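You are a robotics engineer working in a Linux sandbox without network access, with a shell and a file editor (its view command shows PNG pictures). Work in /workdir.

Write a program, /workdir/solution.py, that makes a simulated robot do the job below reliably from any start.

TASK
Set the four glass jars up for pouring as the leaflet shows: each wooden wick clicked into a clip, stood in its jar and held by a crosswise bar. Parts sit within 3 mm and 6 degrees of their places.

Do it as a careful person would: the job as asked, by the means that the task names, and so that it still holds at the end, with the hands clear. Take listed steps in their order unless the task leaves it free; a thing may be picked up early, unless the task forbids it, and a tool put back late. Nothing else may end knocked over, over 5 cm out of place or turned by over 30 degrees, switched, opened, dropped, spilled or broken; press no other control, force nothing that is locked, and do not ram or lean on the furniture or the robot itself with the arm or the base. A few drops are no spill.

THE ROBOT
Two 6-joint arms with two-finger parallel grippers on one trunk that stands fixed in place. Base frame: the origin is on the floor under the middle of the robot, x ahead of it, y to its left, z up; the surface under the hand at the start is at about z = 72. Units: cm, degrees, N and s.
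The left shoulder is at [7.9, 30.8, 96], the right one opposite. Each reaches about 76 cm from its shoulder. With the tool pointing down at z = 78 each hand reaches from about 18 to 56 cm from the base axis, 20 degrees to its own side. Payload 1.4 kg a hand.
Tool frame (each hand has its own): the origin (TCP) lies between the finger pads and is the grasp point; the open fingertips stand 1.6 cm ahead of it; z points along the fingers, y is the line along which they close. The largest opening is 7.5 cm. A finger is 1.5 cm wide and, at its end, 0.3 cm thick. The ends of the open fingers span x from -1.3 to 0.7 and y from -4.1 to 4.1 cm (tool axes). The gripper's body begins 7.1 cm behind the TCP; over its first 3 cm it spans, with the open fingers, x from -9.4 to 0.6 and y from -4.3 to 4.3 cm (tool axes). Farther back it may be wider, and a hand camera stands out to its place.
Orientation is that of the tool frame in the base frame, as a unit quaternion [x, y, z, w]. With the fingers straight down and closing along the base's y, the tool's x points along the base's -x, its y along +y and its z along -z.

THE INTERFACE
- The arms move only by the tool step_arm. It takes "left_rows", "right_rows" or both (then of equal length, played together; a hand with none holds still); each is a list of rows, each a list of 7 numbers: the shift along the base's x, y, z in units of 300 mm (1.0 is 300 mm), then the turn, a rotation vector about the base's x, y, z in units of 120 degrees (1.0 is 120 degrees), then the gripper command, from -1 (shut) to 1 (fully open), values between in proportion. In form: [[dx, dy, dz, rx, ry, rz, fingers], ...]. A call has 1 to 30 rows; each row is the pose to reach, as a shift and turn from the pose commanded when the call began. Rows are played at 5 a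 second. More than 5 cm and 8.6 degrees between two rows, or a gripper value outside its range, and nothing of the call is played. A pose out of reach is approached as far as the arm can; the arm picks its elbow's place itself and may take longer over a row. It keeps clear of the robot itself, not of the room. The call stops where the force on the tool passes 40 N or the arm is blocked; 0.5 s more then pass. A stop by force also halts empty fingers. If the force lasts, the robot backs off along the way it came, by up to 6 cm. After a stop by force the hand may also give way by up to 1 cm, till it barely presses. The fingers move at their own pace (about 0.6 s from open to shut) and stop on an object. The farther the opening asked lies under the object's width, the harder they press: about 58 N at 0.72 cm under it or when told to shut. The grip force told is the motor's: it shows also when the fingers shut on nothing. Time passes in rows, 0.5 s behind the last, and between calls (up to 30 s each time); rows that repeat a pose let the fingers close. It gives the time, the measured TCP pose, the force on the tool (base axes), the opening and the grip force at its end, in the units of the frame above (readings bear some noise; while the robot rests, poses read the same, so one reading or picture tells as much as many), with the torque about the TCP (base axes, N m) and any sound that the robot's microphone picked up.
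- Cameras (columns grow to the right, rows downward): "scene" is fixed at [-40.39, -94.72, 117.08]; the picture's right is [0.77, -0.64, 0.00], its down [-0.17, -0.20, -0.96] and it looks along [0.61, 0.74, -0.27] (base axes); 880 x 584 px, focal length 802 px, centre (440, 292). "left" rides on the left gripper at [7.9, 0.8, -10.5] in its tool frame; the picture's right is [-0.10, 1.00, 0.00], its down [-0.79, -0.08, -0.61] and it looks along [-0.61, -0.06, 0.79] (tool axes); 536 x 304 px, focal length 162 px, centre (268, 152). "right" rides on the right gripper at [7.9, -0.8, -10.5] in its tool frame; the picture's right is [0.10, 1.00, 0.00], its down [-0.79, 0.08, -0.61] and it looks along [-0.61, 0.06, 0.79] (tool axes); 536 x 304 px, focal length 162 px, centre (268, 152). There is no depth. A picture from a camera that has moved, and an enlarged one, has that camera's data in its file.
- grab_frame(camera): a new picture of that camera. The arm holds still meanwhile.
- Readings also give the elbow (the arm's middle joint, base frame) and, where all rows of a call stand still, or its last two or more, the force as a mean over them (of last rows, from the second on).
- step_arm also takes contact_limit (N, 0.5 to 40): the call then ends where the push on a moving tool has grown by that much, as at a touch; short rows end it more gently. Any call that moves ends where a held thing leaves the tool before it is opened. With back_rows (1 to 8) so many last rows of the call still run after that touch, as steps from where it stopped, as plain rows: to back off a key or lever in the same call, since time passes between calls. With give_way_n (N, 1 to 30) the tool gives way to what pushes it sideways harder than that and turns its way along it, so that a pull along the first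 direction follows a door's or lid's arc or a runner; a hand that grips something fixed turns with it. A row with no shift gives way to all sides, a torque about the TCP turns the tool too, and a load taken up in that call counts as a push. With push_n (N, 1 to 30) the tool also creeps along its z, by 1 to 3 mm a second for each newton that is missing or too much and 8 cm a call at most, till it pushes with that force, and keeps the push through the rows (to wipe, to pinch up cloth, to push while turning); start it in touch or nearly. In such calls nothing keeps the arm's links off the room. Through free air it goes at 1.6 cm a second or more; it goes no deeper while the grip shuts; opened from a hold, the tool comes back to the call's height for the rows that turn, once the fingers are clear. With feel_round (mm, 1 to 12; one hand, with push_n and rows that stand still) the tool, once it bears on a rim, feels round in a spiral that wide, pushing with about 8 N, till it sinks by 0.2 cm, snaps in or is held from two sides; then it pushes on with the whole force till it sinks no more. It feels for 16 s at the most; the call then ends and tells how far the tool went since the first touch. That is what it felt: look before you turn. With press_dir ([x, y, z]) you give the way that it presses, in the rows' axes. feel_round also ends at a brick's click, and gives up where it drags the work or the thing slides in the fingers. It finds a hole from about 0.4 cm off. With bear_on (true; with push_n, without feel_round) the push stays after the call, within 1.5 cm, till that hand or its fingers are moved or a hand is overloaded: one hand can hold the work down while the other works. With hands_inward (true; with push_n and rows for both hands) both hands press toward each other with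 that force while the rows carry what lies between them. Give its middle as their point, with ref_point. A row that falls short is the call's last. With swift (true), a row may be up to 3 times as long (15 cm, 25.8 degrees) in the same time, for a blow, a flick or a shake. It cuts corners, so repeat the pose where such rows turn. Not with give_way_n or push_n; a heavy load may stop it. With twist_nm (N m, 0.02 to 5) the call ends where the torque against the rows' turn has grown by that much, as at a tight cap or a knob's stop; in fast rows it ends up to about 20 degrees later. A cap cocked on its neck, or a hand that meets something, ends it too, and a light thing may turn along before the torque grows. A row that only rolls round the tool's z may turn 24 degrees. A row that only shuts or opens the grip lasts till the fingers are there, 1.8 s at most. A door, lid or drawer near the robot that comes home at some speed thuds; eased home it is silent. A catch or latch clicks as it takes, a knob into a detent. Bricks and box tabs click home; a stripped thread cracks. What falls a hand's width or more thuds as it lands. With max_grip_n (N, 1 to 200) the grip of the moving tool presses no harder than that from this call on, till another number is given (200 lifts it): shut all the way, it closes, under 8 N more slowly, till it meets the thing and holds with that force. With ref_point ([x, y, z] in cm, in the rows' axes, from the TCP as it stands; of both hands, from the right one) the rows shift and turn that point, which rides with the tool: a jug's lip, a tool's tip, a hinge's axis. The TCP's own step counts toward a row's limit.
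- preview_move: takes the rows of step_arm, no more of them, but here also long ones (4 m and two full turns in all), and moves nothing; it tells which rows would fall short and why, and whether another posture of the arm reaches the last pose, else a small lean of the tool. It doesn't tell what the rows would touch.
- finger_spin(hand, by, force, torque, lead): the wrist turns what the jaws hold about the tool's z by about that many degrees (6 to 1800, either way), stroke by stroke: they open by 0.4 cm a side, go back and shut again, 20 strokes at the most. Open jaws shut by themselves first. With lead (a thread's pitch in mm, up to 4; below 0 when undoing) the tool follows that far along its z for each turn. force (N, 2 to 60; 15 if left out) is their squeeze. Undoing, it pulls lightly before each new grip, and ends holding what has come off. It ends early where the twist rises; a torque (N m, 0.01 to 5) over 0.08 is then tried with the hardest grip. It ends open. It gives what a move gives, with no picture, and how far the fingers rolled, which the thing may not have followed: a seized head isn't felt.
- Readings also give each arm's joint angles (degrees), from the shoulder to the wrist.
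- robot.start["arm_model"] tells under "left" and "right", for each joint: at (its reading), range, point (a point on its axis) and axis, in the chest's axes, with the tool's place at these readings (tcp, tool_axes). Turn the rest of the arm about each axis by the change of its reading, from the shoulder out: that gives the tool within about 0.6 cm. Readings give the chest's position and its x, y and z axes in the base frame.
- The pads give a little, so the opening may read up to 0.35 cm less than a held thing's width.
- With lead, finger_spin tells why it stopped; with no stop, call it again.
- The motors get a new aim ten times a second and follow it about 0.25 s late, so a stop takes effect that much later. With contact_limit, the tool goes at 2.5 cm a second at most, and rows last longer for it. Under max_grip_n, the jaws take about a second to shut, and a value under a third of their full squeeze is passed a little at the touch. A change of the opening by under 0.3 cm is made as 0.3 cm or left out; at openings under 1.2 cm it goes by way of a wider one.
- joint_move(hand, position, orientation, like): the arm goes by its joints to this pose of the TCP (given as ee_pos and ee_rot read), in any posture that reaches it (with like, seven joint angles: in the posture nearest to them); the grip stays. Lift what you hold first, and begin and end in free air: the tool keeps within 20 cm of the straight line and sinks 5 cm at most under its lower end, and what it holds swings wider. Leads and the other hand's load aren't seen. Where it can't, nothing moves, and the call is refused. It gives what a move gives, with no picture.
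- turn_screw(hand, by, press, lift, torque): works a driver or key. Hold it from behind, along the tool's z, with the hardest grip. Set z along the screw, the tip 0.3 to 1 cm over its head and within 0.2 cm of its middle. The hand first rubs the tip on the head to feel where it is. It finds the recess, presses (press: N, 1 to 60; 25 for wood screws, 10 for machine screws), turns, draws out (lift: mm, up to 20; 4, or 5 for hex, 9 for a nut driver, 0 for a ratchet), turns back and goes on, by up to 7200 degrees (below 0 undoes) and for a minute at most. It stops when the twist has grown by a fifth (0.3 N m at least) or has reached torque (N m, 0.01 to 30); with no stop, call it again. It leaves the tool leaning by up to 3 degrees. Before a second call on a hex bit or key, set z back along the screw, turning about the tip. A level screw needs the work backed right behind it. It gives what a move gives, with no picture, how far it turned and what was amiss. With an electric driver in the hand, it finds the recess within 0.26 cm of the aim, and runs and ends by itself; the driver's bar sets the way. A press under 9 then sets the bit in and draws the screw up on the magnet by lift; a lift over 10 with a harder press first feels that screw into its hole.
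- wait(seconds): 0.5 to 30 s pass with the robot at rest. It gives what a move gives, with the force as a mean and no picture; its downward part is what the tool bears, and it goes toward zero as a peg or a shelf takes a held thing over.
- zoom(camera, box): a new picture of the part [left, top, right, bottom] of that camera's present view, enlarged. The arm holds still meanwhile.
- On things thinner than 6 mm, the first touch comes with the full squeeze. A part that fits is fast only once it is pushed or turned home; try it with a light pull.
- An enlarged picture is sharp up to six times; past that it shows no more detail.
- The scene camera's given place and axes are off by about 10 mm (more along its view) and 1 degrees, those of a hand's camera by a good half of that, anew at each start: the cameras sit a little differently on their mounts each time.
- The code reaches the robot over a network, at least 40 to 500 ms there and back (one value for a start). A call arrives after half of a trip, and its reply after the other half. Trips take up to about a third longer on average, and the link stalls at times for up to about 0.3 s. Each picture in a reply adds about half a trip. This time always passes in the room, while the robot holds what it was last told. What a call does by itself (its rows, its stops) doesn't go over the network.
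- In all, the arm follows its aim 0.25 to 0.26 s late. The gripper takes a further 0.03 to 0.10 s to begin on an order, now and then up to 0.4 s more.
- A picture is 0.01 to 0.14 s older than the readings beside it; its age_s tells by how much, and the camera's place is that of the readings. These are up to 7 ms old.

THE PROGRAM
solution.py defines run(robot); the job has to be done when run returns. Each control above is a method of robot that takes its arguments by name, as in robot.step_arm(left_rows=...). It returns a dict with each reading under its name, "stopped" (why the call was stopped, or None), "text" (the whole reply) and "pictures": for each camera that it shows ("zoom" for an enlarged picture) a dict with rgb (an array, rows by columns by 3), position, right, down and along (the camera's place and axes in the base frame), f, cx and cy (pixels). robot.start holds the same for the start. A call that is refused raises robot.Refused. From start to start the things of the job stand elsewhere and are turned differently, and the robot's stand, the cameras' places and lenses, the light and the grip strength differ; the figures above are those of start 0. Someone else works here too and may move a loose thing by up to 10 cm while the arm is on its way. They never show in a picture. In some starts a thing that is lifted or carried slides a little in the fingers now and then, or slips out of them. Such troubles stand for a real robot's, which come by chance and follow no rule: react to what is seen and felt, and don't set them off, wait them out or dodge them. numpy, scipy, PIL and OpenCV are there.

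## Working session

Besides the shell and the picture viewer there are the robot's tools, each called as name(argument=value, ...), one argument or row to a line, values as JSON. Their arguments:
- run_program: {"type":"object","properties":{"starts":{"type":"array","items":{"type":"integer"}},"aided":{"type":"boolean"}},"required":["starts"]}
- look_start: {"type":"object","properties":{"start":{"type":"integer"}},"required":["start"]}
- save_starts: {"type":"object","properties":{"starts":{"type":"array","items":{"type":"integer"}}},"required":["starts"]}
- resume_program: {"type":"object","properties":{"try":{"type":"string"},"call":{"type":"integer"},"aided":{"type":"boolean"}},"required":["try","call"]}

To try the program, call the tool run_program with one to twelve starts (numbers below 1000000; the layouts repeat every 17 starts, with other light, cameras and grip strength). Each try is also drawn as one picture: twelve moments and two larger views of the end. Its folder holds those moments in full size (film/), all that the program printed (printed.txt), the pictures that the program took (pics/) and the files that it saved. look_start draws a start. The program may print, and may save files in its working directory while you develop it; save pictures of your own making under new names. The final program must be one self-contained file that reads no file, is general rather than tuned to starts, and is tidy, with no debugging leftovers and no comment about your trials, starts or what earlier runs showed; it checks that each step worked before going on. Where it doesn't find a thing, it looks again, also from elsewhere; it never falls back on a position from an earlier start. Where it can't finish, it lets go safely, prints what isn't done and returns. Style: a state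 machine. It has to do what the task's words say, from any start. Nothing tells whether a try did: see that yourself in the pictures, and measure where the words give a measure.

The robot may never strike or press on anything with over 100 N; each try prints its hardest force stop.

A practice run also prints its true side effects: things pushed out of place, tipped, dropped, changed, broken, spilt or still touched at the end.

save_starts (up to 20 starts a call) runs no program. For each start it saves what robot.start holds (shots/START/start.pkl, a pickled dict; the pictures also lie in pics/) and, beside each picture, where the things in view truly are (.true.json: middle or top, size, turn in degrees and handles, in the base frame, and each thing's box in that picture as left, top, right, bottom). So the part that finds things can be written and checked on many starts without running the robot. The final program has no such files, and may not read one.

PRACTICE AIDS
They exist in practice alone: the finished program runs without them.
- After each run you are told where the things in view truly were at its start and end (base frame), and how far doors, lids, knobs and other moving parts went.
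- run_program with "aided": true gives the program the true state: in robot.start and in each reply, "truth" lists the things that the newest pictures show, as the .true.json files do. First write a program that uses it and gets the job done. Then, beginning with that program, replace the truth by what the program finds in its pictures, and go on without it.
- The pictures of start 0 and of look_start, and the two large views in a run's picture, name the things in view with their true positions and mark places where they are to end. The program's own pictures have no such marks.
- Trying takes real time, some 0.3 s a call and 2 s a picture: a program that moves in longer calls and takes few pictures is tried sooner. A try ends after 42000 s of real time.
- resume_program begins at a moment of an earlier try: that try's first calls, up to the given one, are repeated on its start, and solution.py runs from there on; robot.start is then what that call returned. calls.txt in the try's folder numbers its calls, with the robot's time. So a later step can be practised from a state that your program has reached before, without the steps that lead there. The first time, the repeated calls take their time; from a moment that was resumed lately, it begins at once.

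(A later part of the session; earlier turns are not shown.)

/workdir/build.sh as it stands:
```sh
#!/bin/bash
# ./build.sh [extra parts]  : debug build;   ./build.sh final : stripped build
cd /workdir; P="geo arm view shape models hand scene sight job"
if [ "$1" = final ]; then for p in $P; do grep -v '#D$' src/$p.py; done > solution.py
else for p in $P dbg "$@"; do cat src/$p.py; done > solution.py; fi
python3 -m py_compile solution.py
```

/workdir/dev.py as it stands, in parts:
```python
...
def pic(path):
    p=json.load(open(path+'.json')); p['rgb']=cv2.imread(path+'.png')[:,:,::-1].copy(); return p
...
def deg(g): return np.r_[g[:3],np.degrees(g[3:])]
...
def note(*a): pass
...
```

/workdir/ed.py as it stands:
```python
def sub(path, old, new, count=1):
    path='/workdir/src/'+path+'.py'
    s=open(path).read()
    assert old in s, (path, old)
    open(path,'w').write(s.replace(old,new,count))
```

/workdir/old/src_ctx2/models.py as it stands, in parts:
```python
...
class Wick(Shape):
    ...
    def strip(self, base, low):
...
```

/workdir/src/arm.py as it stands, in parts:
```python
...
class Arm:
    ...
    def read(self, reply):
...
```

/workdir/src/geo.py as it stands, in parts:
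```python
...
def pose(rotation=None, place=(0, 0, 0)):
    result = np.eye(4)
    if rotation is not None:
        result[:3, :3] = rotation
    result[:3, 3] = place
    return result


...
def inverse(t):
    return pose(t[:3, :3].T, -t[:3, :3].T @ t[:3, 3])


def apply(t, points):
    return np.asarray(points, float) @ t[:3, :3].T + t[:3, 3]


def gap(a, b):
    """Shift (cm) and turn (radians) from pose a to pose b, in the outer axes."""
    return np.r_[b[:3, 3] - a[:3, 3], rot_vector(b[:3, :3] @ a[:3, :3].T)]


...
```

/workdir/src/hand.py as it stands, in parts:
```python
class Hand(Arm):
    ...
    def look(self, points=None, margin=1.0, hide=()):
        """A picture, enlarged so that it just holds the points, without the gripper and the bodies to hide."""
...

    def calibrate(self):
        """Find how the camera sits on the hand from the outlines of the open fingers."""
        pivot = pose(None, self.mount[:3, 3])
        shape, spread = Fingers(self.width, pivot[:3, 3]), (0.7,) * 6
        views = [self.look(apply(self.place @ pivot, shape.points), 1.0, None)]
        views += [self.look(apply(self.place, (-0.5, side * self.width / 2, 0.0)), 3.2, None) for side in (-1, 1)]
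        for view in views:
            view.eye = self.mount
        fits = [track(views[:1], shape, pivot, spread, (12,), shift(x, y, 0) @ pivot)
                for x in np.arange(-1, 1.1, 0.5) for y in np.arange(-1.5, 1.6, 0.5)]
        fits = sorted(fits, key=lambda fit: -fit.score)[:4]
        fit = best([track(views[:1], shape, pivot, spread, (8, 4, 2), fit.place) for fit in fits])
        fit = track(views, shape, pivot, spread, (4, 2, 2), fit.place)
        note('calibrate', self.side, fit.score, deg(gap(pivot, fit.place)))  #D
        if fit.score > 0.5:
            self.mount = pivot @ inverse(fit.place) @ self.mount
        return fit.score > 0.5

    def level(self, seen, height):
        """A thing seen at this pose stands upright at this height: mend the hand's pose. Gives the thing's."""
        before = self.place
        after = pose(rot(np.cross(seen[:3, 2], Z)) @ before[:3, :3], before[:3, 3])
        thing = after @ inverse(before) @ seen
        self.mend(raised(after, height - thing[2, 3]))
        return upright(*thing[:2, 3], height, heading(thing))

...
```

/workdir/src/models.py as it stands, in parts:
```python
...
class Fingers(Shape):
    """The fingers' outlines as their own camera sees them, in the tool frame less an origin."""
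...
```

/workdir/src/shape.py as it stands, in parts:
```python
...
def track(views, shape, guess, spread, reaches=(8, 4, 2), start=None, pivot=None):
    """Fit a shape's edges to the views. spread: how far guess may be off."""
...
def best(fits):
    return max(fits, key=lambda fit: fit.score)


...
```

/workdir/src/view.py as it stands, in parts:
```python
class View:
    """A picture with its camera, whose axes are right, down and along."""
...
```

View /workdir/v/m.jpg

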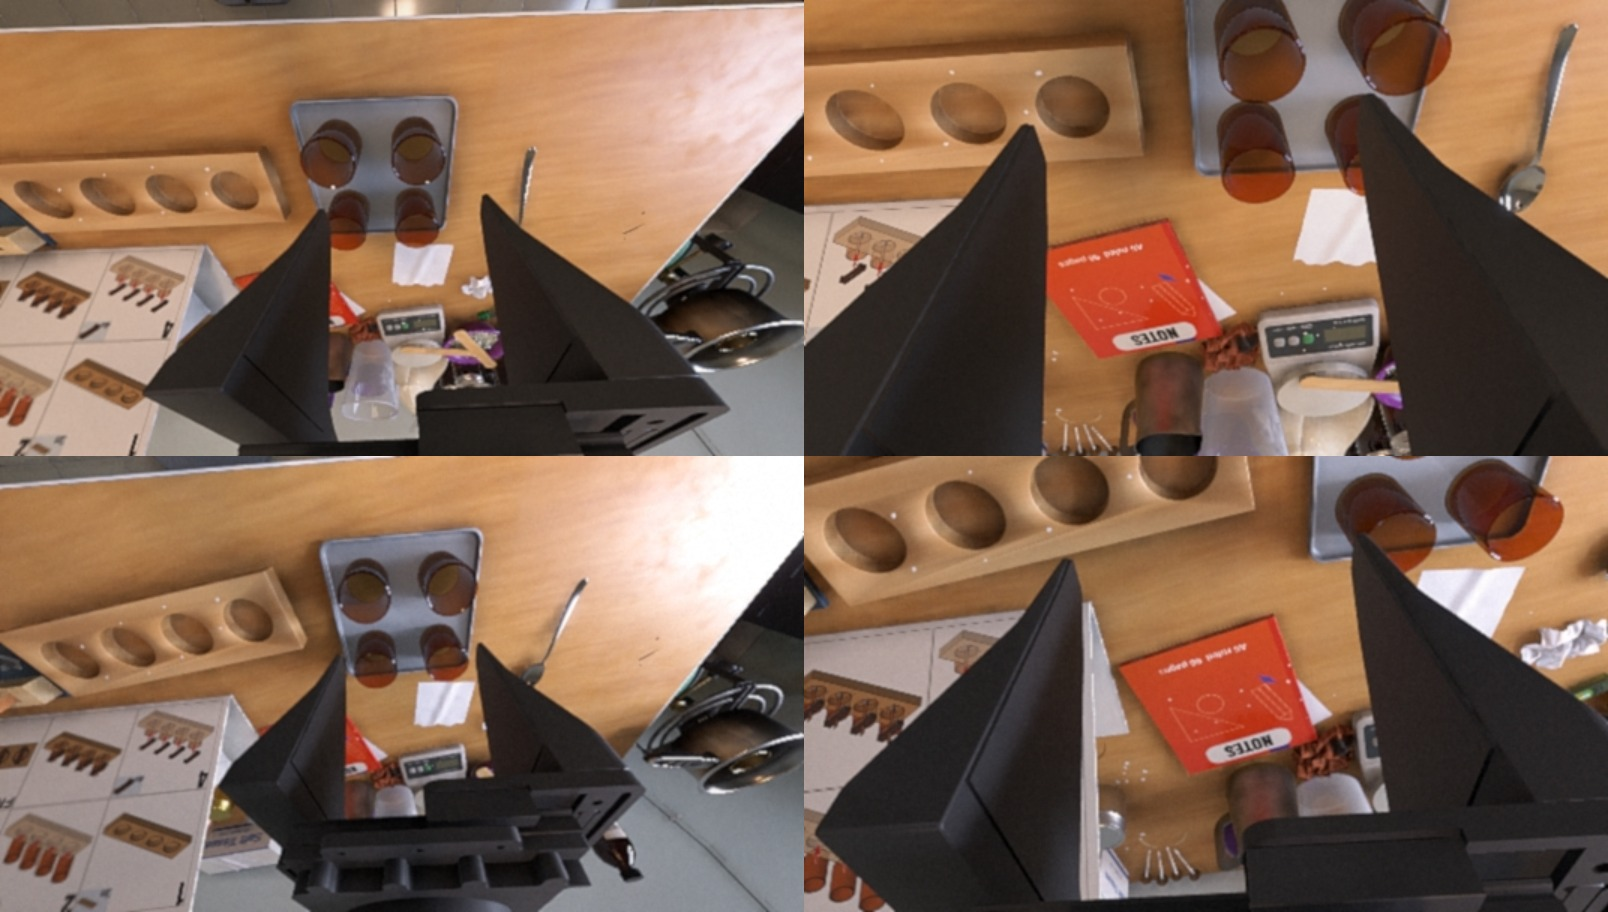

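```bash
cd /workdir && cp -r src old/src_ctx13a && ls shots | wc -l && ls shots | tr '\n' ' ' && cat src/geo.py | sed -n 1,80p && cat > an_cal.py <<'EOF'
from dev import *
import time, itertools, re
from multiprocessing import Pool
TOLD={'left':((7.9,0.8,-10.5),[[-0.10,1.00,0.00],[-0.79,-0.08,-0.61],[-0.61,-0.06,0.79]]),'right':((7.9,-0.8,-10.5),[[0.10,1.00,0.00],[-0.79,0.08,-0.61],[-0.61,0.06,0.79]])}
def job(a):
    run,side=a
    p,ax=TOLD[side]
    mount=pose(Rotation.from_matrix(np.array(ax).T).as_matrix(),p)
    v=View(pic(f'{run}/pics/000_{side}'),mount)
    pivot=pose(None,mount[:3,3]); shape=Fingers(7.5,pivot[:3,3]); spread=(1.2,)*3+(0.7,)*3
    t=time.time()
    fits=[track([v],shape,pivot,spread,(8,),pose(None,mount[:3,:3]@(x,y,z))@pivot) for x in np.arange(-1.2,1.3,0.6) for y in np.arange(-1.2,1.3,0.6) for z in range(-3,4)]
    fits=sorted(fits,key=lambda f:-f.score)[:5]
    fits=[track([v],shape,pivot,spread,(5,3,2),f.place) for f in fits]
    fit=best(fits)
    old=[l for l in open(run+'/dbg.txt') if 'calibrate '+side in l] if os.path.exists(run+'/dbg.txt') else []
    return f"{run} {side} {fit.score:.2f} {deg(gap(pivot,fit.place))} {time.time()-t:.1f}s {[round(float(f.score),2) for f in fits]} | {old[0].strip()[-48:] if old else ''}"
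if __name__=='__main__':
    runs={}
    for r in sorted(glob.glob('runs/*_start*')):
        if os.path.exists(r+'/pics/000_left.png') and os.path.exists(r+'/dbg.txt') and 'calibrate' in open(r+'/dbg.txt').read(): runs[r.split('start')[1]]=r
    with Pool(4) as P:
        for l in P.imap(job,[(r,s) for r in runs.values() for s in ('left','right')]): print(l)
EOF
nproc; time OMP_NUM_THREADS=1 python an_cal.py > /tmp/cal.txt; wc -l /tmp/cal.txt; sort -k3 -n /tmp/cal.txt | head -14; grep start95 /tmp/cal.txt
```

```text
34
0 1 10 11 12 13 14 15 16 17 18 19 2 20 21 22 23 24 25 26 27 28 29 3 30 31 32 33 4 5 6 7 8 9 import math
from collections import Counter
from contextlib import suppress
from dataclasses import dataclass, field, replace
from functools import lru_cache

import cv2
import numpy as np
from scipy import linalg, ndimage
from scipy.spatial import ConvexHull
from scipy.spatial.transform import Rotation

X, Y, Z = np.eye(3)


def unit(v):
    v = np.asarray(v, float)
    return v / max(np.linalg.norm(v), 1e-12)


def rot(vector):
    """Rotation matrix of a rotation vector (radians)."""
    return cv2.Rodrigues(np.asarray(vector, float))[0]


def rot_vector(matrix):
    return Rotation.from_matrix(matrix).as_rotvec()


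def turn(axis, degrees):
    return rot(np.asarray(axis, float) * math.radians(degrees))


def pose(rotation=None, place=(0, 0, 0)):
    result = np.eye(4)
    if rotation is not None:
        result[:3, :3] = rotation
    result[:3, 3] = place
    return result


def shift(x, y, z):
    return pose(None, (x, y, z))


def inverse(t):
    return pose(t[:3, :3].T, -t[:3, :3].T @ t[:3, 3])


def apply(t, points):
    return np.asarray(points, float) @ t[:3, :3].T + t[:3, 3]


def gap(a, b):
    """Shift (cm) and turn (radians) from pose a to pose b, in the outer axes."""
    return np.r_[b[:3, 3] - a[:3, 3], rot_vector(b[:3, :3] @ a[:3, :3].T)]


def moved(t, step):
    return pose(rot(step[3:]) @ t[:3, :3], t[:3, 3] + step[:3])


def raised(t, height):
    return shift(0, 0, height) @ t


def tilt(t):
    """How far a pose's z axis leans from the vertical, in degrees."""
    return math.degrees(math.acos(np.clip(t[2, 2], -1, 1)))


def upright(x, y, z, yaw):
    return pose(turn(Z, yaw), (x, y, z))


def apart(a, b):
    """The level distance between two poses."""
    return float(np.linalg.norm(a[:2, 3] - b[:2, 3]))


2
140 /tmp/cal.txt
runs/033_start56 left 0.74 [-0.24 -0.6  -0.21 -0.29 -0.44  0.12] 1.1s [0.74, 0.74, 0.74, 0.74, 0.74] |  left 0.74 [-0.23 -0.69 -0.04 -0.19 -0.62  0.05]
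runs/038_start97 right 0.76 [ 0.    0.12 -0.79 -0.22 -0.    0.1 ] 1.1s [0.76, 0.76, 0.76, 0.76, 0.76] | right 0.74 [ 0.04  0.18 -0.67 -0.29  0.02  0.01]
runs/029_start40 right 0.77 [-0.49  0.39 -1.15  0.18 -0.25  0.05] 1.0s [0.76, 0.77, 0.77, 0.77, 0.77] | right 0.69 [-0.36  0.51 -1.07 -0.04 -0.33  0.26]
runs/033_start56 right 0.77 [ 0.03  0.62  0.43 -0.23 -0.49  0.09] 1.0s [0.77, 0.77, 0.77, 0.77, 0.77] | right 0.66 [ 0.03  0.84  0.53 -0.12 -0.66  0.16]
runs/034_start59 right 0.78 [-0.28  0.69 -0.84 -0.27 -0.36  0.19] 1.1s [0.78, 0.78, 0.78, 0.78, 0.78] | right 0.73 [-0.26  0.88 -0.68 -0.32 -0.28  0.23]
runs/034_start61 right 0.78 [ 0.21 -0.56 -0.49  0.05 -0.15  0.03] 1.1s [0.78, 0.78, 0.78, 0.78, 0.78] | right 0.76 [ 0.29 -0.46 -0.37  0.04 -0.16  0.04]
runs/035_start66 right 0.78 [ 0.7  -0.16 -0.43  0.09 -0.17 -0.03] 1.1s [0.78, 0.78, 0.78, 0.78, 0.78] | right 0.81 [ 0.79 -0.2  -0.35  0.04 -0.06  0.14]
runs/036_start77 right 0.78 [-0.18  0.7   0.29 -0.36 -0.29  0.18] 1.2s [0.78, 0.78, 0.78, 0.78, 0.78] | right 0.77 [-0.01  0.59  0.42 -0.56 -0.53  0.2 ]
runs/029_start36 right 0.79 [ 0.06  0.79 -0.02  0.1   0.13 -0.08] 1.2s [0.79, 0.79, 0.79, 0.79, 0.79] | right 0.75 [-0.05  0.76  0.04  0.1   0.46  0.01]
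runs/033_start53 right 0.79 [-0.57 -0.35  0.2  -0.55 -0.21  0.28] 1.0s [0.79, 0.79, 0.79, 0.79, 0.79] | right 0.77 [-0.69 -0.23  0.37 -0.52 -0.19  0.48]
runs/038_start94 right 0.79 [ 0.13  0.29 -0.84  0.18 -0.34  0.05] 1.2s [0.79, 0.78, 0.78, 0.79, 0.79] | right 0.74 [ 0.04  0.22 -0.71  0.12 -0.33 -0.01]
runs/023_start10 right 0.80 [-0.15  0.63  0.18  0.1  -0.31 -0.09] 1.2s [0.8, 0.8, 0.8, 0.8, 0.8] | right 0.74 [-0.14  0.79  0.37  0.12 -0.35 -0.02]
runs/036_start74 right 0.80 [-0.24 -0.47 -0.68 -0.19 -0.08  0.15] 1.3s [0.8, 0.8, 0.8, 0.8, 0.8] | right 0.75 [-0.13 -0.42 -0.57 -0.3   0.2   0.34]
runs/036_start79 right 0.80 [-0.01  0.32  0.54 -0.01 -0.01 -0.14] 1.1s [0.8, 0.8, 0.8, 0.8, 0.8] | right 0.76 [ 0.04  0.47  0.84 -0.   -0.12  0.18]
runs/038_start95 left 0.82 [ 1.36  0.24 -2.16  0.27 -0.51 -0.12] 1.2s [0.82, 0.82, 0.82, 0.82, 0.82] |  left 0.34 [-0.48 -0.91  0.78  0.92  0.45 -0.45]
runs/038_start95 right 0.87 [ 0.92 -0.18 -0.69  0.48 -0.43 -0.27] 1.3s [0.87, 0.87, 0.87, 0.87, 0.87] | 
real	0m41.065s
user	1m20.114s
sys	0m0.393s
```

```bash
cd /workdir && cat > /tmp/e.py <<'EOF'
from ed import sub
s=open('src/hand.py').read()
old=s[s.index('    def calibrate(self):'):s.index('    def level(self')]
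new='''    def calibrate(self):
        """Find how the camera sits on the hand from the outlines of the open fingers: roughly, then closely."""
        told, pivot = self.mount, pose(None, self.mount[:3, 3])
        shape, spread = Fingers(self.width, pivot[:3, 3]), (0.7,) * 6
        whole, aside = self.look(hide=None), np.linspace(-1.2, 1.2, 5)
        whole.eye = told
        fits = [track([whole], shape, pivot, spread, (8,), pose(None, told[:3, :3] @ (x, y, z)) @ pivot)
                for x in aside for y in aside for z in range(-4, 5)]
        fits = sorted(fits, key=lambda fit: -fit.score)[:5]
        fit = best([track([whole], shape, pivot, spread, (5, 3, 2), fit.place) for fit in fits])
        note('rough calibration', self.side, fit.score, deg(gap(pivot, fit.place)))  #D
        self.mount = pivot @ inverse(fit.place) @ told
        views = [self.look(apply(self.place @ pivot, shape.points), 1.0, None)]
        views += [self.look(apply(self.place, (-0.5, side * self.width / 2, 0.0)), 3.2, None) for side in (-1, 1)]
        for view in views:
            view.eye = told
        fit = track(views[:1], shape, pivot, spread, (4, 2), fit.place)
        fit = track(views, shape, pivot, spread, (4, 2, 2), fit.place)
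        note('calibrate', self.side, fit.score, deg(gap(pivot, fit.place)))  #D
        self.mount = pivot @ inverse(fit.place) @ told if fit.score > 0.5 else told
        return fit.score > 0.5

'''
sub('hand',old,new)
EOF
python -c "import sys; sys.path.insert(0,'.'); exec(open('/tmp/e.py').read())" && ./build.sh && grep -n "TROUBLE\|funnel\|slit\|pressed\|== click\|chosen" runs/038_start92/dbg.txt | head -120
```

```text
53:[19 c28] chosen 3 left jar 1.83 [51.39 39.9  72.32 -0.01 -0.39  0.  ] lean 20.0
103:[38 c63] chosen 2 left jar 1.52 [43.59 41.63 72.22 -0.01 -0.48  0.  ] lean 20.0
157:[58 c102] chosen 1 left jar 1.39 [51.42 49.17 72.36  0.17 -0.31 -0.  ] lean 20.0
214:[79 c144] chosen 0 left jar 1.1 [42.11 49.25 72.49  0.26  0.    0.  ] lean 20.0
253:[91 c171] chosen 0 right wick 5.89 [ 54.02 -11.03  72.8    0.     0.    -0.14] lean 20.0
273:[99 c185] == click 231.5
292:[106 c196] funnel [0.16 0.11 1.07]
305:[109 c204] slit [0.5  0.27 1.08]
313:[111 c208] funnel [-0.12 -0.01  0.78]
326:[114 c216] slit [-0.27 -0.03 -0.11]
327:[114 c216] slit grounded [-0.47 -0.04  0.2 ] seen None
348:[118 c229] funnel [0.17 0.24 1.39]
360:[121 c235] funnel [0.06 0.   1.12]
373:[124 c243] slit [-0.12 -0.03  0.37]
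374:[124 c243] slit grounded [-0.01 -0.03  0.2 ] seen -0.01
376:[124 c245] pressed 12 snap [-0.8  0.  16.1] [ 0.11  0.47  0.07 -0.31 -0.03  0.01]
401:[133 c264] chosen 0 left clipped wick 1.23 [34.98 -2.91 72.    0.28  0.15 31.48] lean 20.0
474:[155 c312] chosen 1 right wick 5.88 [ 54.01 -16.43  72.8    0.     0.    -0.14] lean 20.0
497:[164 c328] == click 411.4
512:[170 c337] funnel [ 0.09 -0.15  1.09]
525:[173 c345] slit [-0.36 -0.04 -0.02]
526:[173 c345] slit grounded [-0.51 -0.04  0.2 ] seen None
538:[176 c351] funnel [ 0.09 -0.02  0.96]
550:[179 c358] slit [-0.12 -0.04  0.32]
551:[179 c358] slit grounded [-0.04 -0.04  0.2 ] seen -0.01
553:[179 c361] pressed 16 snap [-0.4  0.3 19.1] [ 0.02  0.61  0.04 -0.38 -0.1   0.02]
578:[188 c380] chosen 1 left clipped wick 0.97 [34.97 -3.09 72.    0.26  0.15 31.1 ] lean 20.0
669:[215 c442] chosen 2 right wick 5.65 [ 53.99 -21.83  72.8    0.     0.    -0.14] lean 35.0
689:[223 c456] == click 571.7
708:[230 c467] funnel [0.16 0.15 1.08]
718:[233 c472] slit [-0.29 -0.04  0.06]
719:[233 c472] slit grounded [-0.42 -0.05  0.2 ] seen None
731:[236 c478] funnel [ 0.05 -0.08  1.1 ]
744:[239 c486] slit [ 0.24 -0.05  0.2 ]
745:[239 c486] slit grounded [ 0.24 -0.05  0.2 ] seen 0.23
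788:[254 c514] chosen 3 right wick 4.46 [ 53.98 -27.23  72.8    0.     0.    -0.14] lean 28.0
809:[263 c529] == click 654.6
830:[271 c542] funnel [-0.07  0.05  1.05]
839:[274 c547] slit [-0.03 -0.4   0.32]
840:[274 c547] slit grounded [ 0.07 -0.39  0.2 ] seen None
848:[276 c551] funnel [0.05 0.09 1.06]
853:[278 c554] slit [ 0.02 -0.38  0.18]
854:[278 c554] slit grounded [ 0.   -0.38  0.2 ] seen None
862:[280 c558] funnel [-0.03  0.05  0.89]
868:[282 c561] slit [-0.06 -0.31  0.2 ]
869:[282 c561] slit grounded [-0.06 -0.31  0.2 ] seen None
877:[284 c565] funnel [-0.08  0.11  1.05]
887:[287 c570] slit [-0.05 -0.34  0.21]
888:[287 c570] slit grounded [-0.04 -0.34  0.2 ] seen None
900:[290 c576] funnel [-0.03  0.23  1.  ]
908:[292 c580] funnel [ 0.08 -0.03  1.04]
913:[294 c583] slit [-0.02 -0.54  0.12]
914:[294 c583] slit grounded [-0.08 -0.54  0.2 ] seen None
927:[297 c590] funnel [0.1  0.05 1.21]
933:[299 c593] slit [ 0.   -0.55  0.16]
934:[299 c593] slit grounded [-0.02 -0.56  0.2 ] seen None
935:[299 c593] TROUBLE the wick did not click
944:[303 c599] == click 729.3
964:[311 c611] funnel [-0.08  0.23  1.12]
972:[313 c615] funnel [0.02 0.02 1.03]
978:[315 c618] slit [-0.04 -0.54  0.03]
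979:[315 c618] slit grounded [-0.16 -0.54  0.2 ] seen None
991:[318 c624] funnel [-0.04 -0.03  1.03]
997:[320 c627] slit [-0.09 -0.57  0.02]
998:[320 c627] slit grounded [-0.21 -0.58  0.2 ] seen None
1012:[323 c635] funnel [-0.03 -0.1   0.85]
1018:[325 c638] slit [-0.06 -0.77 -0.38]
1019:[325 c638] slit grounded [-0.48 -0.78  0.19] seen None
1034:[328 c647] funnel [ 0.17 -0.01  1.12]
1046:[331 c655] slit [ 0.   -0.31  0.58]
1047:[331 c655] slit grounded [ 0.28 -0.3   0.2 ] seen None
1066:[335 c666] funnel [-0.07  0.05  1.1 ]
1075:[338 c671] slit [-0.05 -0.45  0.2 ]
1076:[338 c671] slit grounded [-0.05 -0.45  0.2 ] seen None
1090:[341 c679] funnel [ 0.09 -0.01  1.13]
1096:[343 c682] slit [-0.02 -0.76 -0.2 ]
1097:[343 c682] slit grounded [-0.31 -0.77  0.2 ] seen None
1098:[343 c682] TROUBLE the wick did not click
1107:[347 c688] == click 827.8
1128:[355 c701] funnel [0.03 0.23 1.06]
1136:[357 c705] funnel [-0.06  0.08  0.99]
1141:[359 c708] slit [-0.09 -0.04 -0.23]
1142:[359 c708] slit grounded [-0.4  -0.05  0.2 ] seen None
1155:[362 c715] funnel [0.02 0.15 1.17]
1161:[364 c718] slit [ 0.02 -0.07 -0.07]
1162:[364 c718] slit grounded [-0.18 -0.08  0.2 ] seen None
1174:[367 c724] funnel [ 0.06 -0.04  0.97]
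1179:[369 c727] slit [ 0.02 -0.1   0.16]
1180:[369 c727] slit grounded [-0.01 -0.1   0.2 ] seen None
1192:[372 c733] funnel [0.06 0.28 1.35]
1204:[375 c739] funnel [-0.04 -0.11  1.05]
1209:[377 c742] slit [-0.02 -0.1   0.22]
1210:[377 c742] slit grounded [-0.  -0.1  0.2] seen None
1211:[377 c748] pressed 28  [-0.9  0.4 26.9] [-0.11  1.49  0.05  0.15 -0.37 -0.11]
1220:[380 c756] funnel [ 0.07 -0.    1.02]
1230:[383 c764] slit [-0.02 -0.09  0.19]
1231:[383 c764] slit grounded [-0.03 -0.09  0.2 ] seen None
1232:[383 c770] pressed 28  [ 2.9  0.8 28.7] [ 0.03  1.17 -0.04  0.1  -0.33 -0.07]
1233:[383 c772] TROUBLE the wick did not click
1242:[387 c778] == click 927.6
1266:[395 c793] funnel [-0.01 -0.1   1.09]
1272:[397 c796] slit [-0.07 -0.01  0.33]
1273:[397 c796] slit grounded [ 0.02 -0.01  0.2 ] seen None
1288:[400 c805] funnel [ 0.   -0.05  0.79]
1294:[402 c808] slit [-0.09 -0.01  0.28]
1295:[402 c808] slit grounded [-0.03 -0.01  0.2 ] seen None
1303:[404 c812] funnel [ 0.   -0.07  0.81]
1309:[406 c815] slit [ 0.06 -0.01  0.16]
1310:[406 c815] slit grounded [ 0.03 -0.    0.2 ] seen None
1318:[408 c819] funnel [ 0.1  -0.06  0.93]
1328:[411 c824] slit [0.17 0.   0.41]
1329:[411 c824] slit grounded [ 0.33 -0.    0.19] seen None
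1341:[414 c830] funnel [0.02 0.02 0.97]
1352:[417 c836] slit [-0.07 -0.02  0.17]
1353:[417 c836] slit grounded [-0.1  -0.02  0.2 ] seen 0.38
1361:[419 c840] funnel [0.11 0.01 0.87]
1372:[422 c846] slit [ 0.02 -0.    0.22]
1373:[422 c846] slit grounded [ 0.04 -0.    0.2 ] seen None
1374:[422 c852] pressed 28  [-1.7  1.6 25. ] [-0.01  1.23  0.1  -0.01  0.56 -0.25]
1378:[423 c856] TROUBLE a clip is not where it was
```

```bash
cd /workdir && cat src/sight.py && cat src/arm.py
```

```text
class Sight:
    """Finds the things with the hands' cameras and keeps the scene and the hands' poses true."""
    GOOD = 0.52
    THREADED = Threaded()

    def __init__(self, scene):
        self.scene, self.latest = scene, None

    def look(self, hand, points=None, margin=1.0, hide=()):
        """A picture without the hand's load."""
        load = [apply(hand.carried, hand.load.kind.shape.corners)] if hand.load else []
        self.latest = hand.look(points, margin, load + list(hide))
        return self.latest

    def shape_of(self, kind, place):
        """What shows of a thing at this pose."""
        scene = self.scene
        if kind is JIG:
            return Jig([thing.pocket for thing in scene.things if thing.kind is JAR and thing.pocket is not None])
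        if kind is JAR and distances(apply(place, Z), scene.jig.place, JIG.bulk) == 0:
            return Jig.JAR
        if kind is STALK and any(thing.kind is BAR and apart(thing.place, place) < 1 for thing in scene.things):
            return self.THREADED
        return kind.shape

    def discover(self, hand, kind, guess, half):
        """Search widely for the jig or the mat. Gives its pose, or None."""
        view, shape = self.look(hand), self.shape_of(kind, guess)
        yaws = range(-48, 49, 4) if kind is JIG else range(-24, 25, 4)
        spread = (3, 3, 1.5, 4, 4, 5)
        fits = candidates(view, shape, guess, spread, half, yaws, 14, 0.7)
        for fit in fits if kind is KIT else ():
            grid = np.mgrid[Kit.NEAR + 1:-2:1.0, 1 - Kit.SIDE:Kit.SIDE:1.0, MAT:1].reshape(3, -1).T
            pixels = view.project(apply(fit.place, grid))
            blue = view.warmth(pixels[view.shows(pixels)]) < 0
            fit.score *= min(1.0, 0.35 + blue.sum() / max(len(blue), 100))
        fit = best(fits)
        show('discover', view, (shape, fit.place))  #D
        note('discover', kind.name, fit.score, fit.count, pz(fit.place), np.sort([f.score for f in fits])[-4:])  #D
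        if 0.42 < fit.score < 0.64:
            view = self.look(hand, apply(fit.place, shape.corners), 3)
            fit = locate(view, shape, upright(*fit.place[:2, 3], TABLE, heading(fit.place)), spread, 3, (-4, 0, 4))
            show('discover', view, (shape, fit.place)); note('discover close', fit.score, pz(fit.place))  #D
        return hand.level(fit.place, TABLE) if fit.score > 0.58 and tilt(fit.place) < 9 else None

    def anchor(self, hand, base, half=0.0):
        """Mend the hand's pose by the jig or the mat. False if too little of it is seen.

        Both have a repeating pattern, so a fit must be the better the farther it would move the hand.
        """
        def mended(fit):
            return base.place @ inverse(fit.place) @ hand.place

        def worth(fit):
            step = gap(hand.place, mended(fit))
            likely = apart(hand.told, mended(fit)) < 4.5 and np.linalg.norm(step[3:]) < 0.14
            return likely * fit.score - 0.04 * max(np.linalg.norm(step[:3]) - 1, 0)

        fronts = [thing.corners for thing in self.scene.things
                  if thing.pocket is not None and (thing.kind is BAR or base.kind is KIT)]
        view, shape = self.look(hand, base.corners, 1.5, fronts), self.shape_of(base.kind, base.place)
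        fits = [locate(view, shape, base.place, base.kind.spread, wide, (-4, 0, 4)) for wide in {0.0, half}]
        if max(map(worth, fits)) < 0.6:
            fits += candidates(view, shape, base.place, base.kind.spread, 4.0, (-6, -3, 0, 3, 6), 8, 0.4)
        fit = max(fits, key=worth)
        show('anchor', view, (shape, fit.place))  #D
        note('anchor', hand.side, base.kind.name, fit.score, fit.count, deg(gap(hand.place, mended(fit))), 'fix', deg(np.r_[hand.offset, hand.twist]))  #D
        if worth(fit) < 0.5:
            return False
        hand.mend(mended(fit))
        return True

    def orient(self, hand, point, half=0.0):
        """Mend the hand's pose by what lies nearer to a point, the jig or the mat, or else by the other."""
        return any(self.anchor(hand, base, half) for base in self.scene.bases(point))

    def tie(self, hand, other, post):
        """The hand knows the mat; the other hand has found the jig from the point post. Make the two agree.

        A hand's place is read well, but not its turn, so the line between the two hands tells how all is turned.
        """
        scene, view = self.scene, self.look(hand)
        fit = locate(view, JIG.shape, scene.jig.place, JIG.spread, 5.0, range(-9, 10, 3), 6)
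        flat = upright(*fit.place[:2, 3], TABLE, heading(fit.place))
        show('tie', view, (JIG.shape, fit.place)); note('tie', fit.score, deg(gap(scene.jig.place, fit.place)))  #D
        if fit.score > 0.6:
            place = track([view], JIG.shape, flat, (2, 2, 0.02, 0.05, 0.05, 3), (6, 3, 2), fit.place).place
            agree = scene.jig.place @ inverse(upright(*place[:2, 3], TABLE, heading(place)))
            seen, read = (between(post, point) for point in (apply(agree, hand.place[:3, 3]), hand.told[:3, 3]))
            swing = read @ inverse(seen)
            note('swing', pz(swing), 'left over', gap(swing @ agree @ hand.place, hand.told)[:3])  #D
            for who, base, change in ((other, scene.jig, swing), (hand, scene.kit, swing @ agree)):
                who.mend(change @ who.place)
                scene.move_base(base, change @ base.place)

    def rest(self, view, kind, fit):
        """Try whether a thing that fits badly lies in another way: flat, leaning or on its side."""
        thing, least = Thing(kind, fit.place), max(fit.score + 0.06, 0.6)
        flat = upright(0, 0, max(self.scene.floor(kind, thing.middle) - MAT / 2, TABLE + MAT / 2), heading(fit.place))
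        rests = [] if thing.fallen and kind is not BAR else [np.eye(4)] * (tilt(fit.place) > 4) + kind.slants
        rests += kind.falls if thing.fallen or kind is BAR else []
        spread = np.maximum(kind.spread, (0, 0, 0.5, 5, 5, 0))
        for rest in rests if fit.score < 0.7 else ():
            for yaw in (0, 180):
                guess = Thing(kind, flat @ pose(turn(Z, yaw)) @ rest)
                place = shift(*(thing.middle - guess.middle)[:2], 0) @ guess.place
                other = best(candidates(view, kind.shape, place, spread, 1.1 + kind.bulk[3] / 10, (-8, 0, 8), 2))
                if other.score > least:
                    fit, least = other, other.score
        return fit

    def flatten(self, view, kind, shape, fit):
        """A small thing's tilt and distance show poorly: have it stand flat if that fits as well."""
        height = self.scene.floor(kind, fit.place[:3, 3])
        if kind is JAR or tilt(fit.place) > (18 if kind is BAR else 8) or abs(fit.place[2, 3] - height) > 0.6:
            return fit
        flat = upright(*fit.place[:2, 3], height, heading(fit.place))
        level = track([view], shape, flat, (1, 1, 0.02, 0.5, 0.5, 5), (4, 2, 2), fit.place)
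        note('  flatten', fit.score, level.score, pz(fit.place), pz(level.place))  #D
        return Fit(level.place, max(level.score, fit.score)) if level.score > fit.score - 0.05 else fit

    def find(self, hand, thing, half=0.4, least=GOOD):
        """See a thing again, within half of where it was. False if it is not there."""
        kind, view = thing.kind, self.look(hand, thing.corners, 0.5 + half)
        shape = self.shape_of(kind, thing.place)
        fit = locate(view, shape, thing.place, kind.spread, half, (0,) if kind is JAR else (-5, 0, 5))
        fit = self.flatten(view, kind, shape, self.rest(view, kind, fit) if half > 1 else fit)
        show('find ' + kind.name, view, (shape, fit.place))  #D
        note('find', kind.name, fit.score, fit.count, deg(gap(thing.place, fit.place)), 'at', pz(fit.place))  #D
        if fit.score > least:
            thing.place = fit.place
        return fit.score > least

    def fit_load(self, hand, place, square):
        """Fit the load near a pose, and if that fits badly, as slid from the pose square."""
        kind = hand.load.kind
        corners, edge_on = apply(place, kind.shape.corners), kind in (WICK, STALK)
        view, shape = hand.look(np.vstack([corners, corners - Z]), 1.0), self.shape_of(kind, place)
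        spread = (0.15, 0.1, 0.15, 0.7, 1.0, 0.7) if edge_on else (0.4, 0.15, 0.4, 1.5, 3, 1.5)
        fit = track([view], shape, square, spread, (10, 6, 3, 2), place, hand.place)
        if fit.score < 0.62 and kind is not WICK:
            slides = [shift(x, 0, z) for x in (-0.5, 0.5) for z in (-0.5, 0, 0.5, 1)]
            slides += [pose(turn(Y, angle)) for angle in (-12, -8, -4, 4, 8, 12)]
            guesses = [raised(square, -drop) for drop in (-0.5, 0.5, 1, 1.5, 2, 2.5)]
            guesses += [] if edge_on else [hand.place @ slide @ inverse(hand.place) @ square for slide in slides]
            other = best(track([view], shape, guess, spread, (10, 6, 3, 2), None, hand.place) for guess in guesses)
            fit = other if other.score > fit.score + 0.05 else fit
        show('load', view, (shape, fit.place))  #D
        return fit

    def see_load(self, hand):
        """See how the load sits in the fingers. A jar may have slid far and swung round. False if it is not seen."""
        kind, square = hand.load.kind, hand.place @ hand.squared()
        fit = self.fit_load(hand, hand.carried, square)
        if fit.score < 0.55 and kind is JAR:
            view, tips, spread = hand.look(), hand.place @ shift(0, 0, 0.8), (1, 0.15, 1, 1.5, 8, 1.5)
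            guesses = [tips @ pose(turn(Y, angle)) @ inverse(tips) @ raised(square, -drop)
                       for angle in range(-80, 81, 8) for drop in range(-2, 5)]
            rough = best(track([view], kind.shape, guess, spread, (12, 6, 3, 2), None, hand.place) for guess in guesses)
            show('load wide', view, (kind.shape, rough.place)); note('load wide', fit.score, rough.score)  #D
            fit = best([fit, self.fit_load(hand, rough.place, rough.place)])
        note('load', kind.name, fit.score, fit.count, deg(gap(hand.carried, fit.place)), 'in hand', deg(gap(inverse(hand.grasp.tool), inverse(hand.place) @ fit.place)), 'width', hand.width)  #D
        seen = fit.score > (0.5 if kind is JAR else 0.45)
        if seen:
            hand.held = inverse(hand.place) @ fit.place
        return seen

    def see_tip(self, hand):
        """See by where the wood ends whether the held wick has slid. Against other wood that does not show."""
        zs, view = np.arange(4.0, -2.6, -0.03), hand.look(apply(hand.carried, [4 * Z, -2.6 * Z]), 1.0)
        edge = Wick.HALF * np.sign(apply(inverse(hand.carried), view.eye[:3, 3])[0])
        grid = np.stack(np.broadcast_arrays(edge, np.array([-0.3, 0.3, -0.07, 0, 0.07]), zs[:, None]), -1)
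        pixels = view.project(apply(hand.carried, grid))
        behind, middle = (part.max(1) for part in np.split(view.warmth(pixels), [2], 1))
        wood = np.median(middle[:60])
        votes = np.sign(middle - (behind + wood) / 2 + 0.08) * (view.shows(pixels).all(1) & (behind < wood - 0.25))
        end = 1 + np.cumsum(votes).argmax()
        show('tip', view, (WICK.shape, hand.carried)); note('tip', zs[end - 1], votes[:end][-15:].sum(), votes[end:][:15].sum())  #D
        if votes[:end][-15:].sum() > 12 and votes[end:][:15].sum() < -12 and abs(zs[end]) > 0.45:
            hand.correct(zs[end] * Z)

    def wick_in(self, clip):
        """How far the wick in a clip's slit lies off its middle, by where the wood ends. None if that is not seen."""
        view, xs = self.latest, np.arange(0.2, 1.05, 0.01)
        side = np.sign(apply(inverse(clip.place), view.eye[:3, 3])[0])
        grid = np.stack(np.broadcast_arrays(side * xs[:, None], np.linspace(-0.04, 0.04, 5), Clip.REST), -1)
        brown = sample(view.soft(0.8), view.project(apply(clip.place, grid))).mean(1) @ (1, 0, -2)
        drops = np.convolve(brown, np.sign(np.arange(-5, 6)) / 5, "valid")
        return side * (xs[5 + drops.argmax()] - 0.63) if drops.max() > 0.2 else None

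    def clip_on(self, hand):
        """How well a clip is seen on the foot of the held wick."""
        view = hand.look(apply(hand.carried, CLIP.shape.corners), 1.0)
        fit = best([track([view], CLIP.shape, hand.carried @ shift(x, 0, z), (0.2, 0.2, 0.2, 2, 2, 2), (8, 4, 2))
                    for x in (-0.25, 0, 0.25) for z in (-0.3, 0, 0.2)])
        show('clip on', view, (CLIP.shape, fit.place)); note('clip on', hand.load.kind.name, fit.score, deg(gap(hand.carried, fit.place)))  #D
        return fit.score

    def survey(self, hand, centre):
        """(picture, middle, half size) for each quarter of the table round a point, and for the whole."""
        parts = [(centre + (x, y, 0), (7, 10)) for x in (-6, 6) for y in (-9, 9)] + [(centre, (14, 20))]
        shots = [(self.look(hand, middle + rectangle(-x, x, -y, y, 0), 2.8), middle, (x, y))
                 for middle, (x, y) in parts]
        for shot in shots:  #D
            show('survey', shot[0])  #D
        note('survey centre', centre)  #D
        return shots

    def doubt(self, kind, place):
        """How much better than otherwise a fit must be, because a thing is unlikely to lie so."""
        scene, thing = self.scene, Thing(kind, place)
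        afloat = abs(thing.corners[:, 2].min() - scene.floor(kind, thing.middle)) > 1.6
        outside = not Kit.NEAR - 3 < apply(inverse(scene.kit.place), thing.middle)[0] < (12 if kind is JAR else 4)
        return 0.06 * (afloat + 2 * outside + sum(np.linalg.norm(thing.middle - void) < 1.5 for void in scene.voids))

    def spot(self, shots, kind, rest):
        """Fits of things of one kind that lie in one way; rest is their pose on the ground."""
        rough, fits, views, shape = [], [], [shot[0] for shot in shots], kind.shape
        yaws = range(0, 360 if tilt(rest) > 45 else 1 if kind is JAR else 180, kind.step)
        for view, middle, half in shots:
            guess = upright(*middle[:2], TABLE + MAT / 2, 0) @ rest
            cell = 1.2 * max(shape.cell, 1.2 / float(view.scale(apply(guess, shape.middle))))
            rough += sweep(view, shape, guess, half, yaws, cell, 8)
        for start in sorted(rough, key=lambda fit: -fit.score)[:24]:
            middle, corners = apply(start.place, shape.middle), apply(start.place, shape.corners)
            if any(np.linalg.norm(middle - apply(f.place, shape.middle)) < 2 and f.score > 0.68 for f in fits):
                continue
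            view = max(views, key=lambda v: v.shows(v.project(corners)).mean() + v.f / 1e4)
            fit = track([view], shape, start.place, kind.spread, (7, 4, 2))
            fit = polish(view, shape, fit, start.place, kind.spread)
            if fit.score > 0.4:
                fits.append(self.flatten(view, kind, shape, self.rest(view, kind, fit)))
        fits = [fit for fit in fits if fit.score > 0.56 + self.doubt(kind, fit.place)]
        return sorted(fits, key=lambda fit: -fit.score)

    def scan(self, hand, centre, kinds):
        """Enter all things of these kinds that lie round a point."""
        scene, shots = self.scene, self.survey(hand, centre)
        for kind in kinds:
            seen = []
            for rest in [np.eye(4), *kind.falls]:
                for fit in self.spot(shots, kind, rest):
                    middle = Thing(kind, fit.place).middle
                    if len(seen) < 4 and all(distances(middle, thing.place, kind.bulk) > 0.5 for thing in seen):
                        seen += filter(None, [scene.enter(kind, fit.place)])
                        note('scan', kind.name, fit.score, pz(fit.place))  #D
                if scene.missing(kind) <= 0:
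                    break
            unseen = sorted(set(scene.loose(kind)) - set(seen), key=lambda t: np.linalg.norm(t.middle - centre))
            for thing in unseen[:max(-scene.missing(kind), 0)]:
                scene.things.remove(thing)
            show('scan', shots[4][0], *[(kind.shape, t.place) for t in seen])  #D

    def visit_homes(self, hand, centre, kind):
        """Look for a missing thing in the rack or at the pockets near a point."""
        for place in self.scene.homes(kind):
            thing = Thing(kind, place)
            if self.scene.missing(kind) > 0 and apart(place, pose(None, centre)) < 14:
                if self.find(hand, thing, 1.2, 0.62):
                    self.scene.enter(kind, thing.place)


class Trouble(Exception):
    """A step did not come out as it should."""


class Slip(Trouble):
    """The held thing has left the fingers."""


class Astray(Trouble):
    """The jig or the mat is not seen where it was."""

    def __init__(self, base):
        super().__init__(f"the {base.kind.name} is not seen where it was")
        self.base = base


class Arm:
    """One arm. Its soft joints stick, so every move is led by the joints' friction."""
    LEADS = np.radians([[0.38, 0.8, 0.8, 0.5, 0.8, 0.75], [-0.36, -1.9, -0.75, -0.95, -0.7, -0.76]])
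    STIFFNESS = np.array([80.0, 80.0, 80.0, 40.0, 10.0, 10.0])
    LEAST = np.radians([0.03, 0.05, 0.05, 0.05, 0.05, 0.1])
    BACK, STRAIGHT = math.radians(0.6), math.radians(30)
    ROW = np.repeat([30, math.radians(120)], 3)
    FULL = 7.5

    def __init__(self, robot, side):
        self.robot, self.side = robot, side
        self.chain = Chain(robot.start, side)
        self.leads, self.wrist_lead = self.LEADS.copy(), math.radians(-1.1)
        self.offset, self.twist = np.zeros(3), np.zeros(3)
        self.read(robot.start)
        self.aim_q, self.adrift = self.q.copy(), False
        self.opening, self.heard = self.FULL, ""

    def read(self, reply):
        side = self.side
        seen = pose(Rotation.from_quat(reply[side + "_ee_rot"]).as_matrix(), reply[side + "_ee_pos"])
        q = np.radians(reply[side + "_joint angles"])[Chain.USED]
        tool, jacobian, _ = self.chain.state(q)
        weight = np.array([1 / 0.012] * 3 + [1 / 0.0008] * 3)
        a = np.vstack([jacobian * weight[:, None], np.eye(6) / 0.0006])
        self.q = q + np.linalg.lstsq(a, np.r_[gap(tool, seen) * weight, np.zeros(6)], rcond=None)[0]
        self.width = reply[side + "_width"]
        self.force = np.array(reply[side + "_contact_force"], float)  #D

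    def fix(self, q):
        """How far the true pose of the tool lies from the one that the angles q tell."""
        return np.r_[self.offset, self.chain.state(q)[1][3:, 3:] @ self.twist]

    def place_at(self, q):
        return moved(self.chain.forward(q), self.fix(q))

    @property
    def place(self):
        return self.place_at(self.q)

    @property
    def told(self):
        """The pose of the tool by the motors alone."""
        return self.chain.forward(self.q)

    def mend(self, place):
        """The tool is now known to stand at this pose."""
        tool, jacobian, _ = self.chain.state(self.q)
        step = gap(tool, place)
        self.offset, self.twist = step[:3], np.linalg.solve(jacobian[3:, 3:], step[3:])

    def solve(self, goal, q=None):
        if q is None:
            q = self.chain.solve(goal, Chain.REST)[0]
            q[2] = max(q[2], 1.5 * self.STRAIGHT)
        return self.chain.solve(moved(goal, -self.fix(q)), q)

    def reachable(self, goal):
        """The goal, drawn in toward the shoulder if the elbow would have to go straight for it."""
        inward = pose(None, 0.3 * unit((self.chain.points[0] - goal[:3, 3]) * (1, 1, 0)))
        for _ in range(50):
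            if self.solve(goal)[0][2] > self.STRAIGHT:
                break
            goal = inward @ goal
        return goal

    def halve(self, first, last):
        """Joint angles from first to last, in steps that are short enough for a row."""
        step = gap(self.chain.forward(first), self.chain.forward(last))
        if np.linalg.norm(step[:3]) < 4.7 and np.linalg.norm(step[3:]) < 0.14:
            return [last]
        return self.halve(first, (first + last) / 2) + self.halve((first + last) / 2, last)

    def rejoin(self):
        """After a move that fell short the robot's aim is not known: name one where the arm stands."""
        self.aim_q = self.q + self.lead(0)
        aim, like = self.chain.forward(self.aim_q), np.zeros(7)
        like[Chain.USED] = np.degrees(self.q)
        with suppress(self.robot.Refused):
            self.read(self.robot.joint_move(hand=self.side, position=aim[:3, 3].tolist(), like=like.tolist(),
                                            orientation=Rotation.from_matrix(aim[:3, :3]).as_quat().tolist()))
            self.adrift = False

    def play(self, aims, opening=None, **options):
        """Play a list of joint aims, one a row."""
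        if self.adrift:
            self.rejoin()
        self.opening = self.opening if opening is None else opening
        grip = np.clip(2 * self.opening / self.FULL - 1, -1, 1)
        steps = [q for ends in zip([self.aim_q] + aims, aims) for q in self.halve(*ends)]
        for first in range(0, len(steps), 30):
            origin, batch = self.chain.forward(self.aim_q), steps[first:first + 30]
            rows = [[*gap(origin, self.chain.forward(q)) / self.ROW, grip] for q in batch]
            reply = self.robot.step_arm(**{self.side + "_rows": np.array(rows).tolist()}, **options)
            self.read(reply)
            self.heard += str(reply.get("heard") or "")
            self.aim_q = self.q.copy() if reply["stopped"] else batch[-1]
            if reply["stopped"]:
                trouble = Slip if "left the tool" in reply["stopped"] else Trouble
                raise trouble(f"the {self.side} arm {reply['stopped']}")
            if "out of reach" in reply["text"]:
                self.adrift = True
                raise Trouble(f"the {self.side} arm fell short of its aim")

    def line(self, goals, speed):
        """Joint angles, one set a row, along straight lines through the goals."""
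        path, first = [], self.q
        for goal in map(self.reachable, goals):
            last = self.solve(goal, self.solve(goal)[0])[0]
            start = self.place_at(first)
            way = goal[:3, 3] - start[:3, 3]
            length = max(np.linalg.norm(way), np.abs(last - first).max() * 22)
            count = max(2, math.ceil(length / speed * 6.5))
            for s in np.arange(1, count + 1) / count:
                s = 0.5 * s + 0.5 * s * s * (3 - 2 * s)
                q = first + (last - first) * s
                path.append(self.solve(pose(self.place_at(q)[:3, :3], start[:3, 3] + way * s), q)[0])
            first = last
        return path

    def lead(self, push):
        """How far the aims must lie off the joints to move them that way; 0 leaves a joint slack."""
        return self.leads.mean(0) + push * (self.leads[0] - self.leads[1]) / 2

    def learn(self, push, miss):
        for row, way in zip(self.leads, (1, -1)):
            row -= np.clip(miss, -0.008, 0.008) * np.where(push == way, 0.45, 0.1 * np.abs(push))
        self.leads = np.clip(self.leads, self.LEADS - 0.025, self.LEADS + 0.025)

    def follow(self, path, opening=None, free=True):
        """Lead the sticking joints along a path and leave them slack at its end; learn from free moves."""
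        path = np.array([self.q] + list(path))
        push, aims, mark = np.zeros(6), [], path[0].copy()
        for i in range(1, len(path)):
            ahead = path[min(i + 1, len(path) - 1)] - mark
            going = np.abs(ahead) > self.LEAST
            push = np.where(going, np.sign(ahead), push)
            mark = np.where(going, path[i], mark)
            if i == 1:
                aims.append(path[0] + self.lead(0.8 * push))
            aims.append(path[i] + self.lead(push))
        self.play(aims + [aims[-1], path[-1] + self.lead(0)], opening)
        note('  miss', np.degrees(self.q - path[-1]), push, gap(self.place_at(path[-1]), self.place)[:3], self.force)  #D
        if free:
            self.learn(push, self.q - path[-1])

    def go(self, *goals, speed=6.0, **options):
        self.follow(self.line(goals, speed), **options)

    def motions(self, point):
        """How a point that rides with the tool moves with each joint."""
        tool, jacobian, _ = self.chain.state(self.q)
        return jacobian[:3] + np.cross(jacobian[3:].T, tool[:3, :3] @ point).T

    def miss(self, point, target, landing):
        """How far a point of the tool lies beside the target: now, or once the shoulder has lowered it."""
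        way = apply(self.place, point) - target
        arc = self.motions(point)[:, 1]
        return (way - arc * way[2] / arc[2] * landing)[:2]

    def trim(self, point, target, within, landing):
        """Bring a point of the tool over the target by the base joint and the wrist, which move finest.

        The wrist jumps as it breaks loose, so it always backs off first and comes in from the same side.
        """
        base, wrist = np.eye(6)[[0, 3]]
        extra = 0.0
        for _ in range(4):
            motions, error = self.motions(point), self.miss(point, target, landing)
            if np.linalg.norm(error) < within:
                return
            flat = (motions[:2] - np.outer(motions[:2, 1], motions[2]) / motions[2, 1] * landing)[:, [0, 3]]
            steps = -np.linalg.solve(flat, error)
            swing, bend = steps * (np.abs(steps) * np.linalg.norm(flat, axis=0) > 0.6 * within)
            start, goal, way = self.q, self.q + swing * base + bend * wrist, np.sign(swing) * base
            extra *= extra * swing > 0
            back = start + self.lead(0.8 * way)
            if bend and bend > -self.BACK:
                back += wrist * (bend + self.BACK + self.lead(1.5)[3] - self.lead(0)[3])
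            aim = goal + self.lead(way) + extra * base + bool(bend) * wrist * (self.wrist_lead - self.lead(0))
            self.play([back, back, aim, aim, goal + self.lead(0)])
            self.wrist_lead -= bool(bend) * 0.5 * np.clip(self.q[3] - goal[3], -0.007, 0.007)
            extra += np.sign(swing) * math.radians(0.08) * (abs(self.q[0] - start[0]) < 0.3 * abs(swing))
            note('  trim', error, np.degrees([swing, bend]), np.degrees(self.q - start), np.degrees(self.wrist_lead))  #D

    def land(self, point, height, force=2.0):
        """Lower a point of the tool to a height by the shoulder alone, and on with a light force."""
        sink, shoulder = -self.motions(point)[2, 1], np.eye(6)[1]
        angle = max(apply(self.place, point)[2] - height, 0.0) / sink + sink / 100 / self.STIFFNESS[1] * force
        parts = np.linspace(0, angle, 3 + int(angle / 0.006))
        aims = [self.q + self.lead(shoulder) + shoulder * part for part in parts]
        self.play(aims + aims[-1:])

    def bear(self, q, point, forces):
        """Press a point of the tool down, with one force a row. Only the shoulder is led; the rest stick."""
        each = -self.motions(point)[2] / 100 / self.STIFFNESS
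        self.play([q + each * force + self.lead(np.eye(6)[1]) for force in forces])

    def relax(self):
        self.play([self.q + self.lead(0)] * 2)

    def grip(self, opening, rows=4, **options):
        self.play([self.aim_q] * rows, opening, **options)
```

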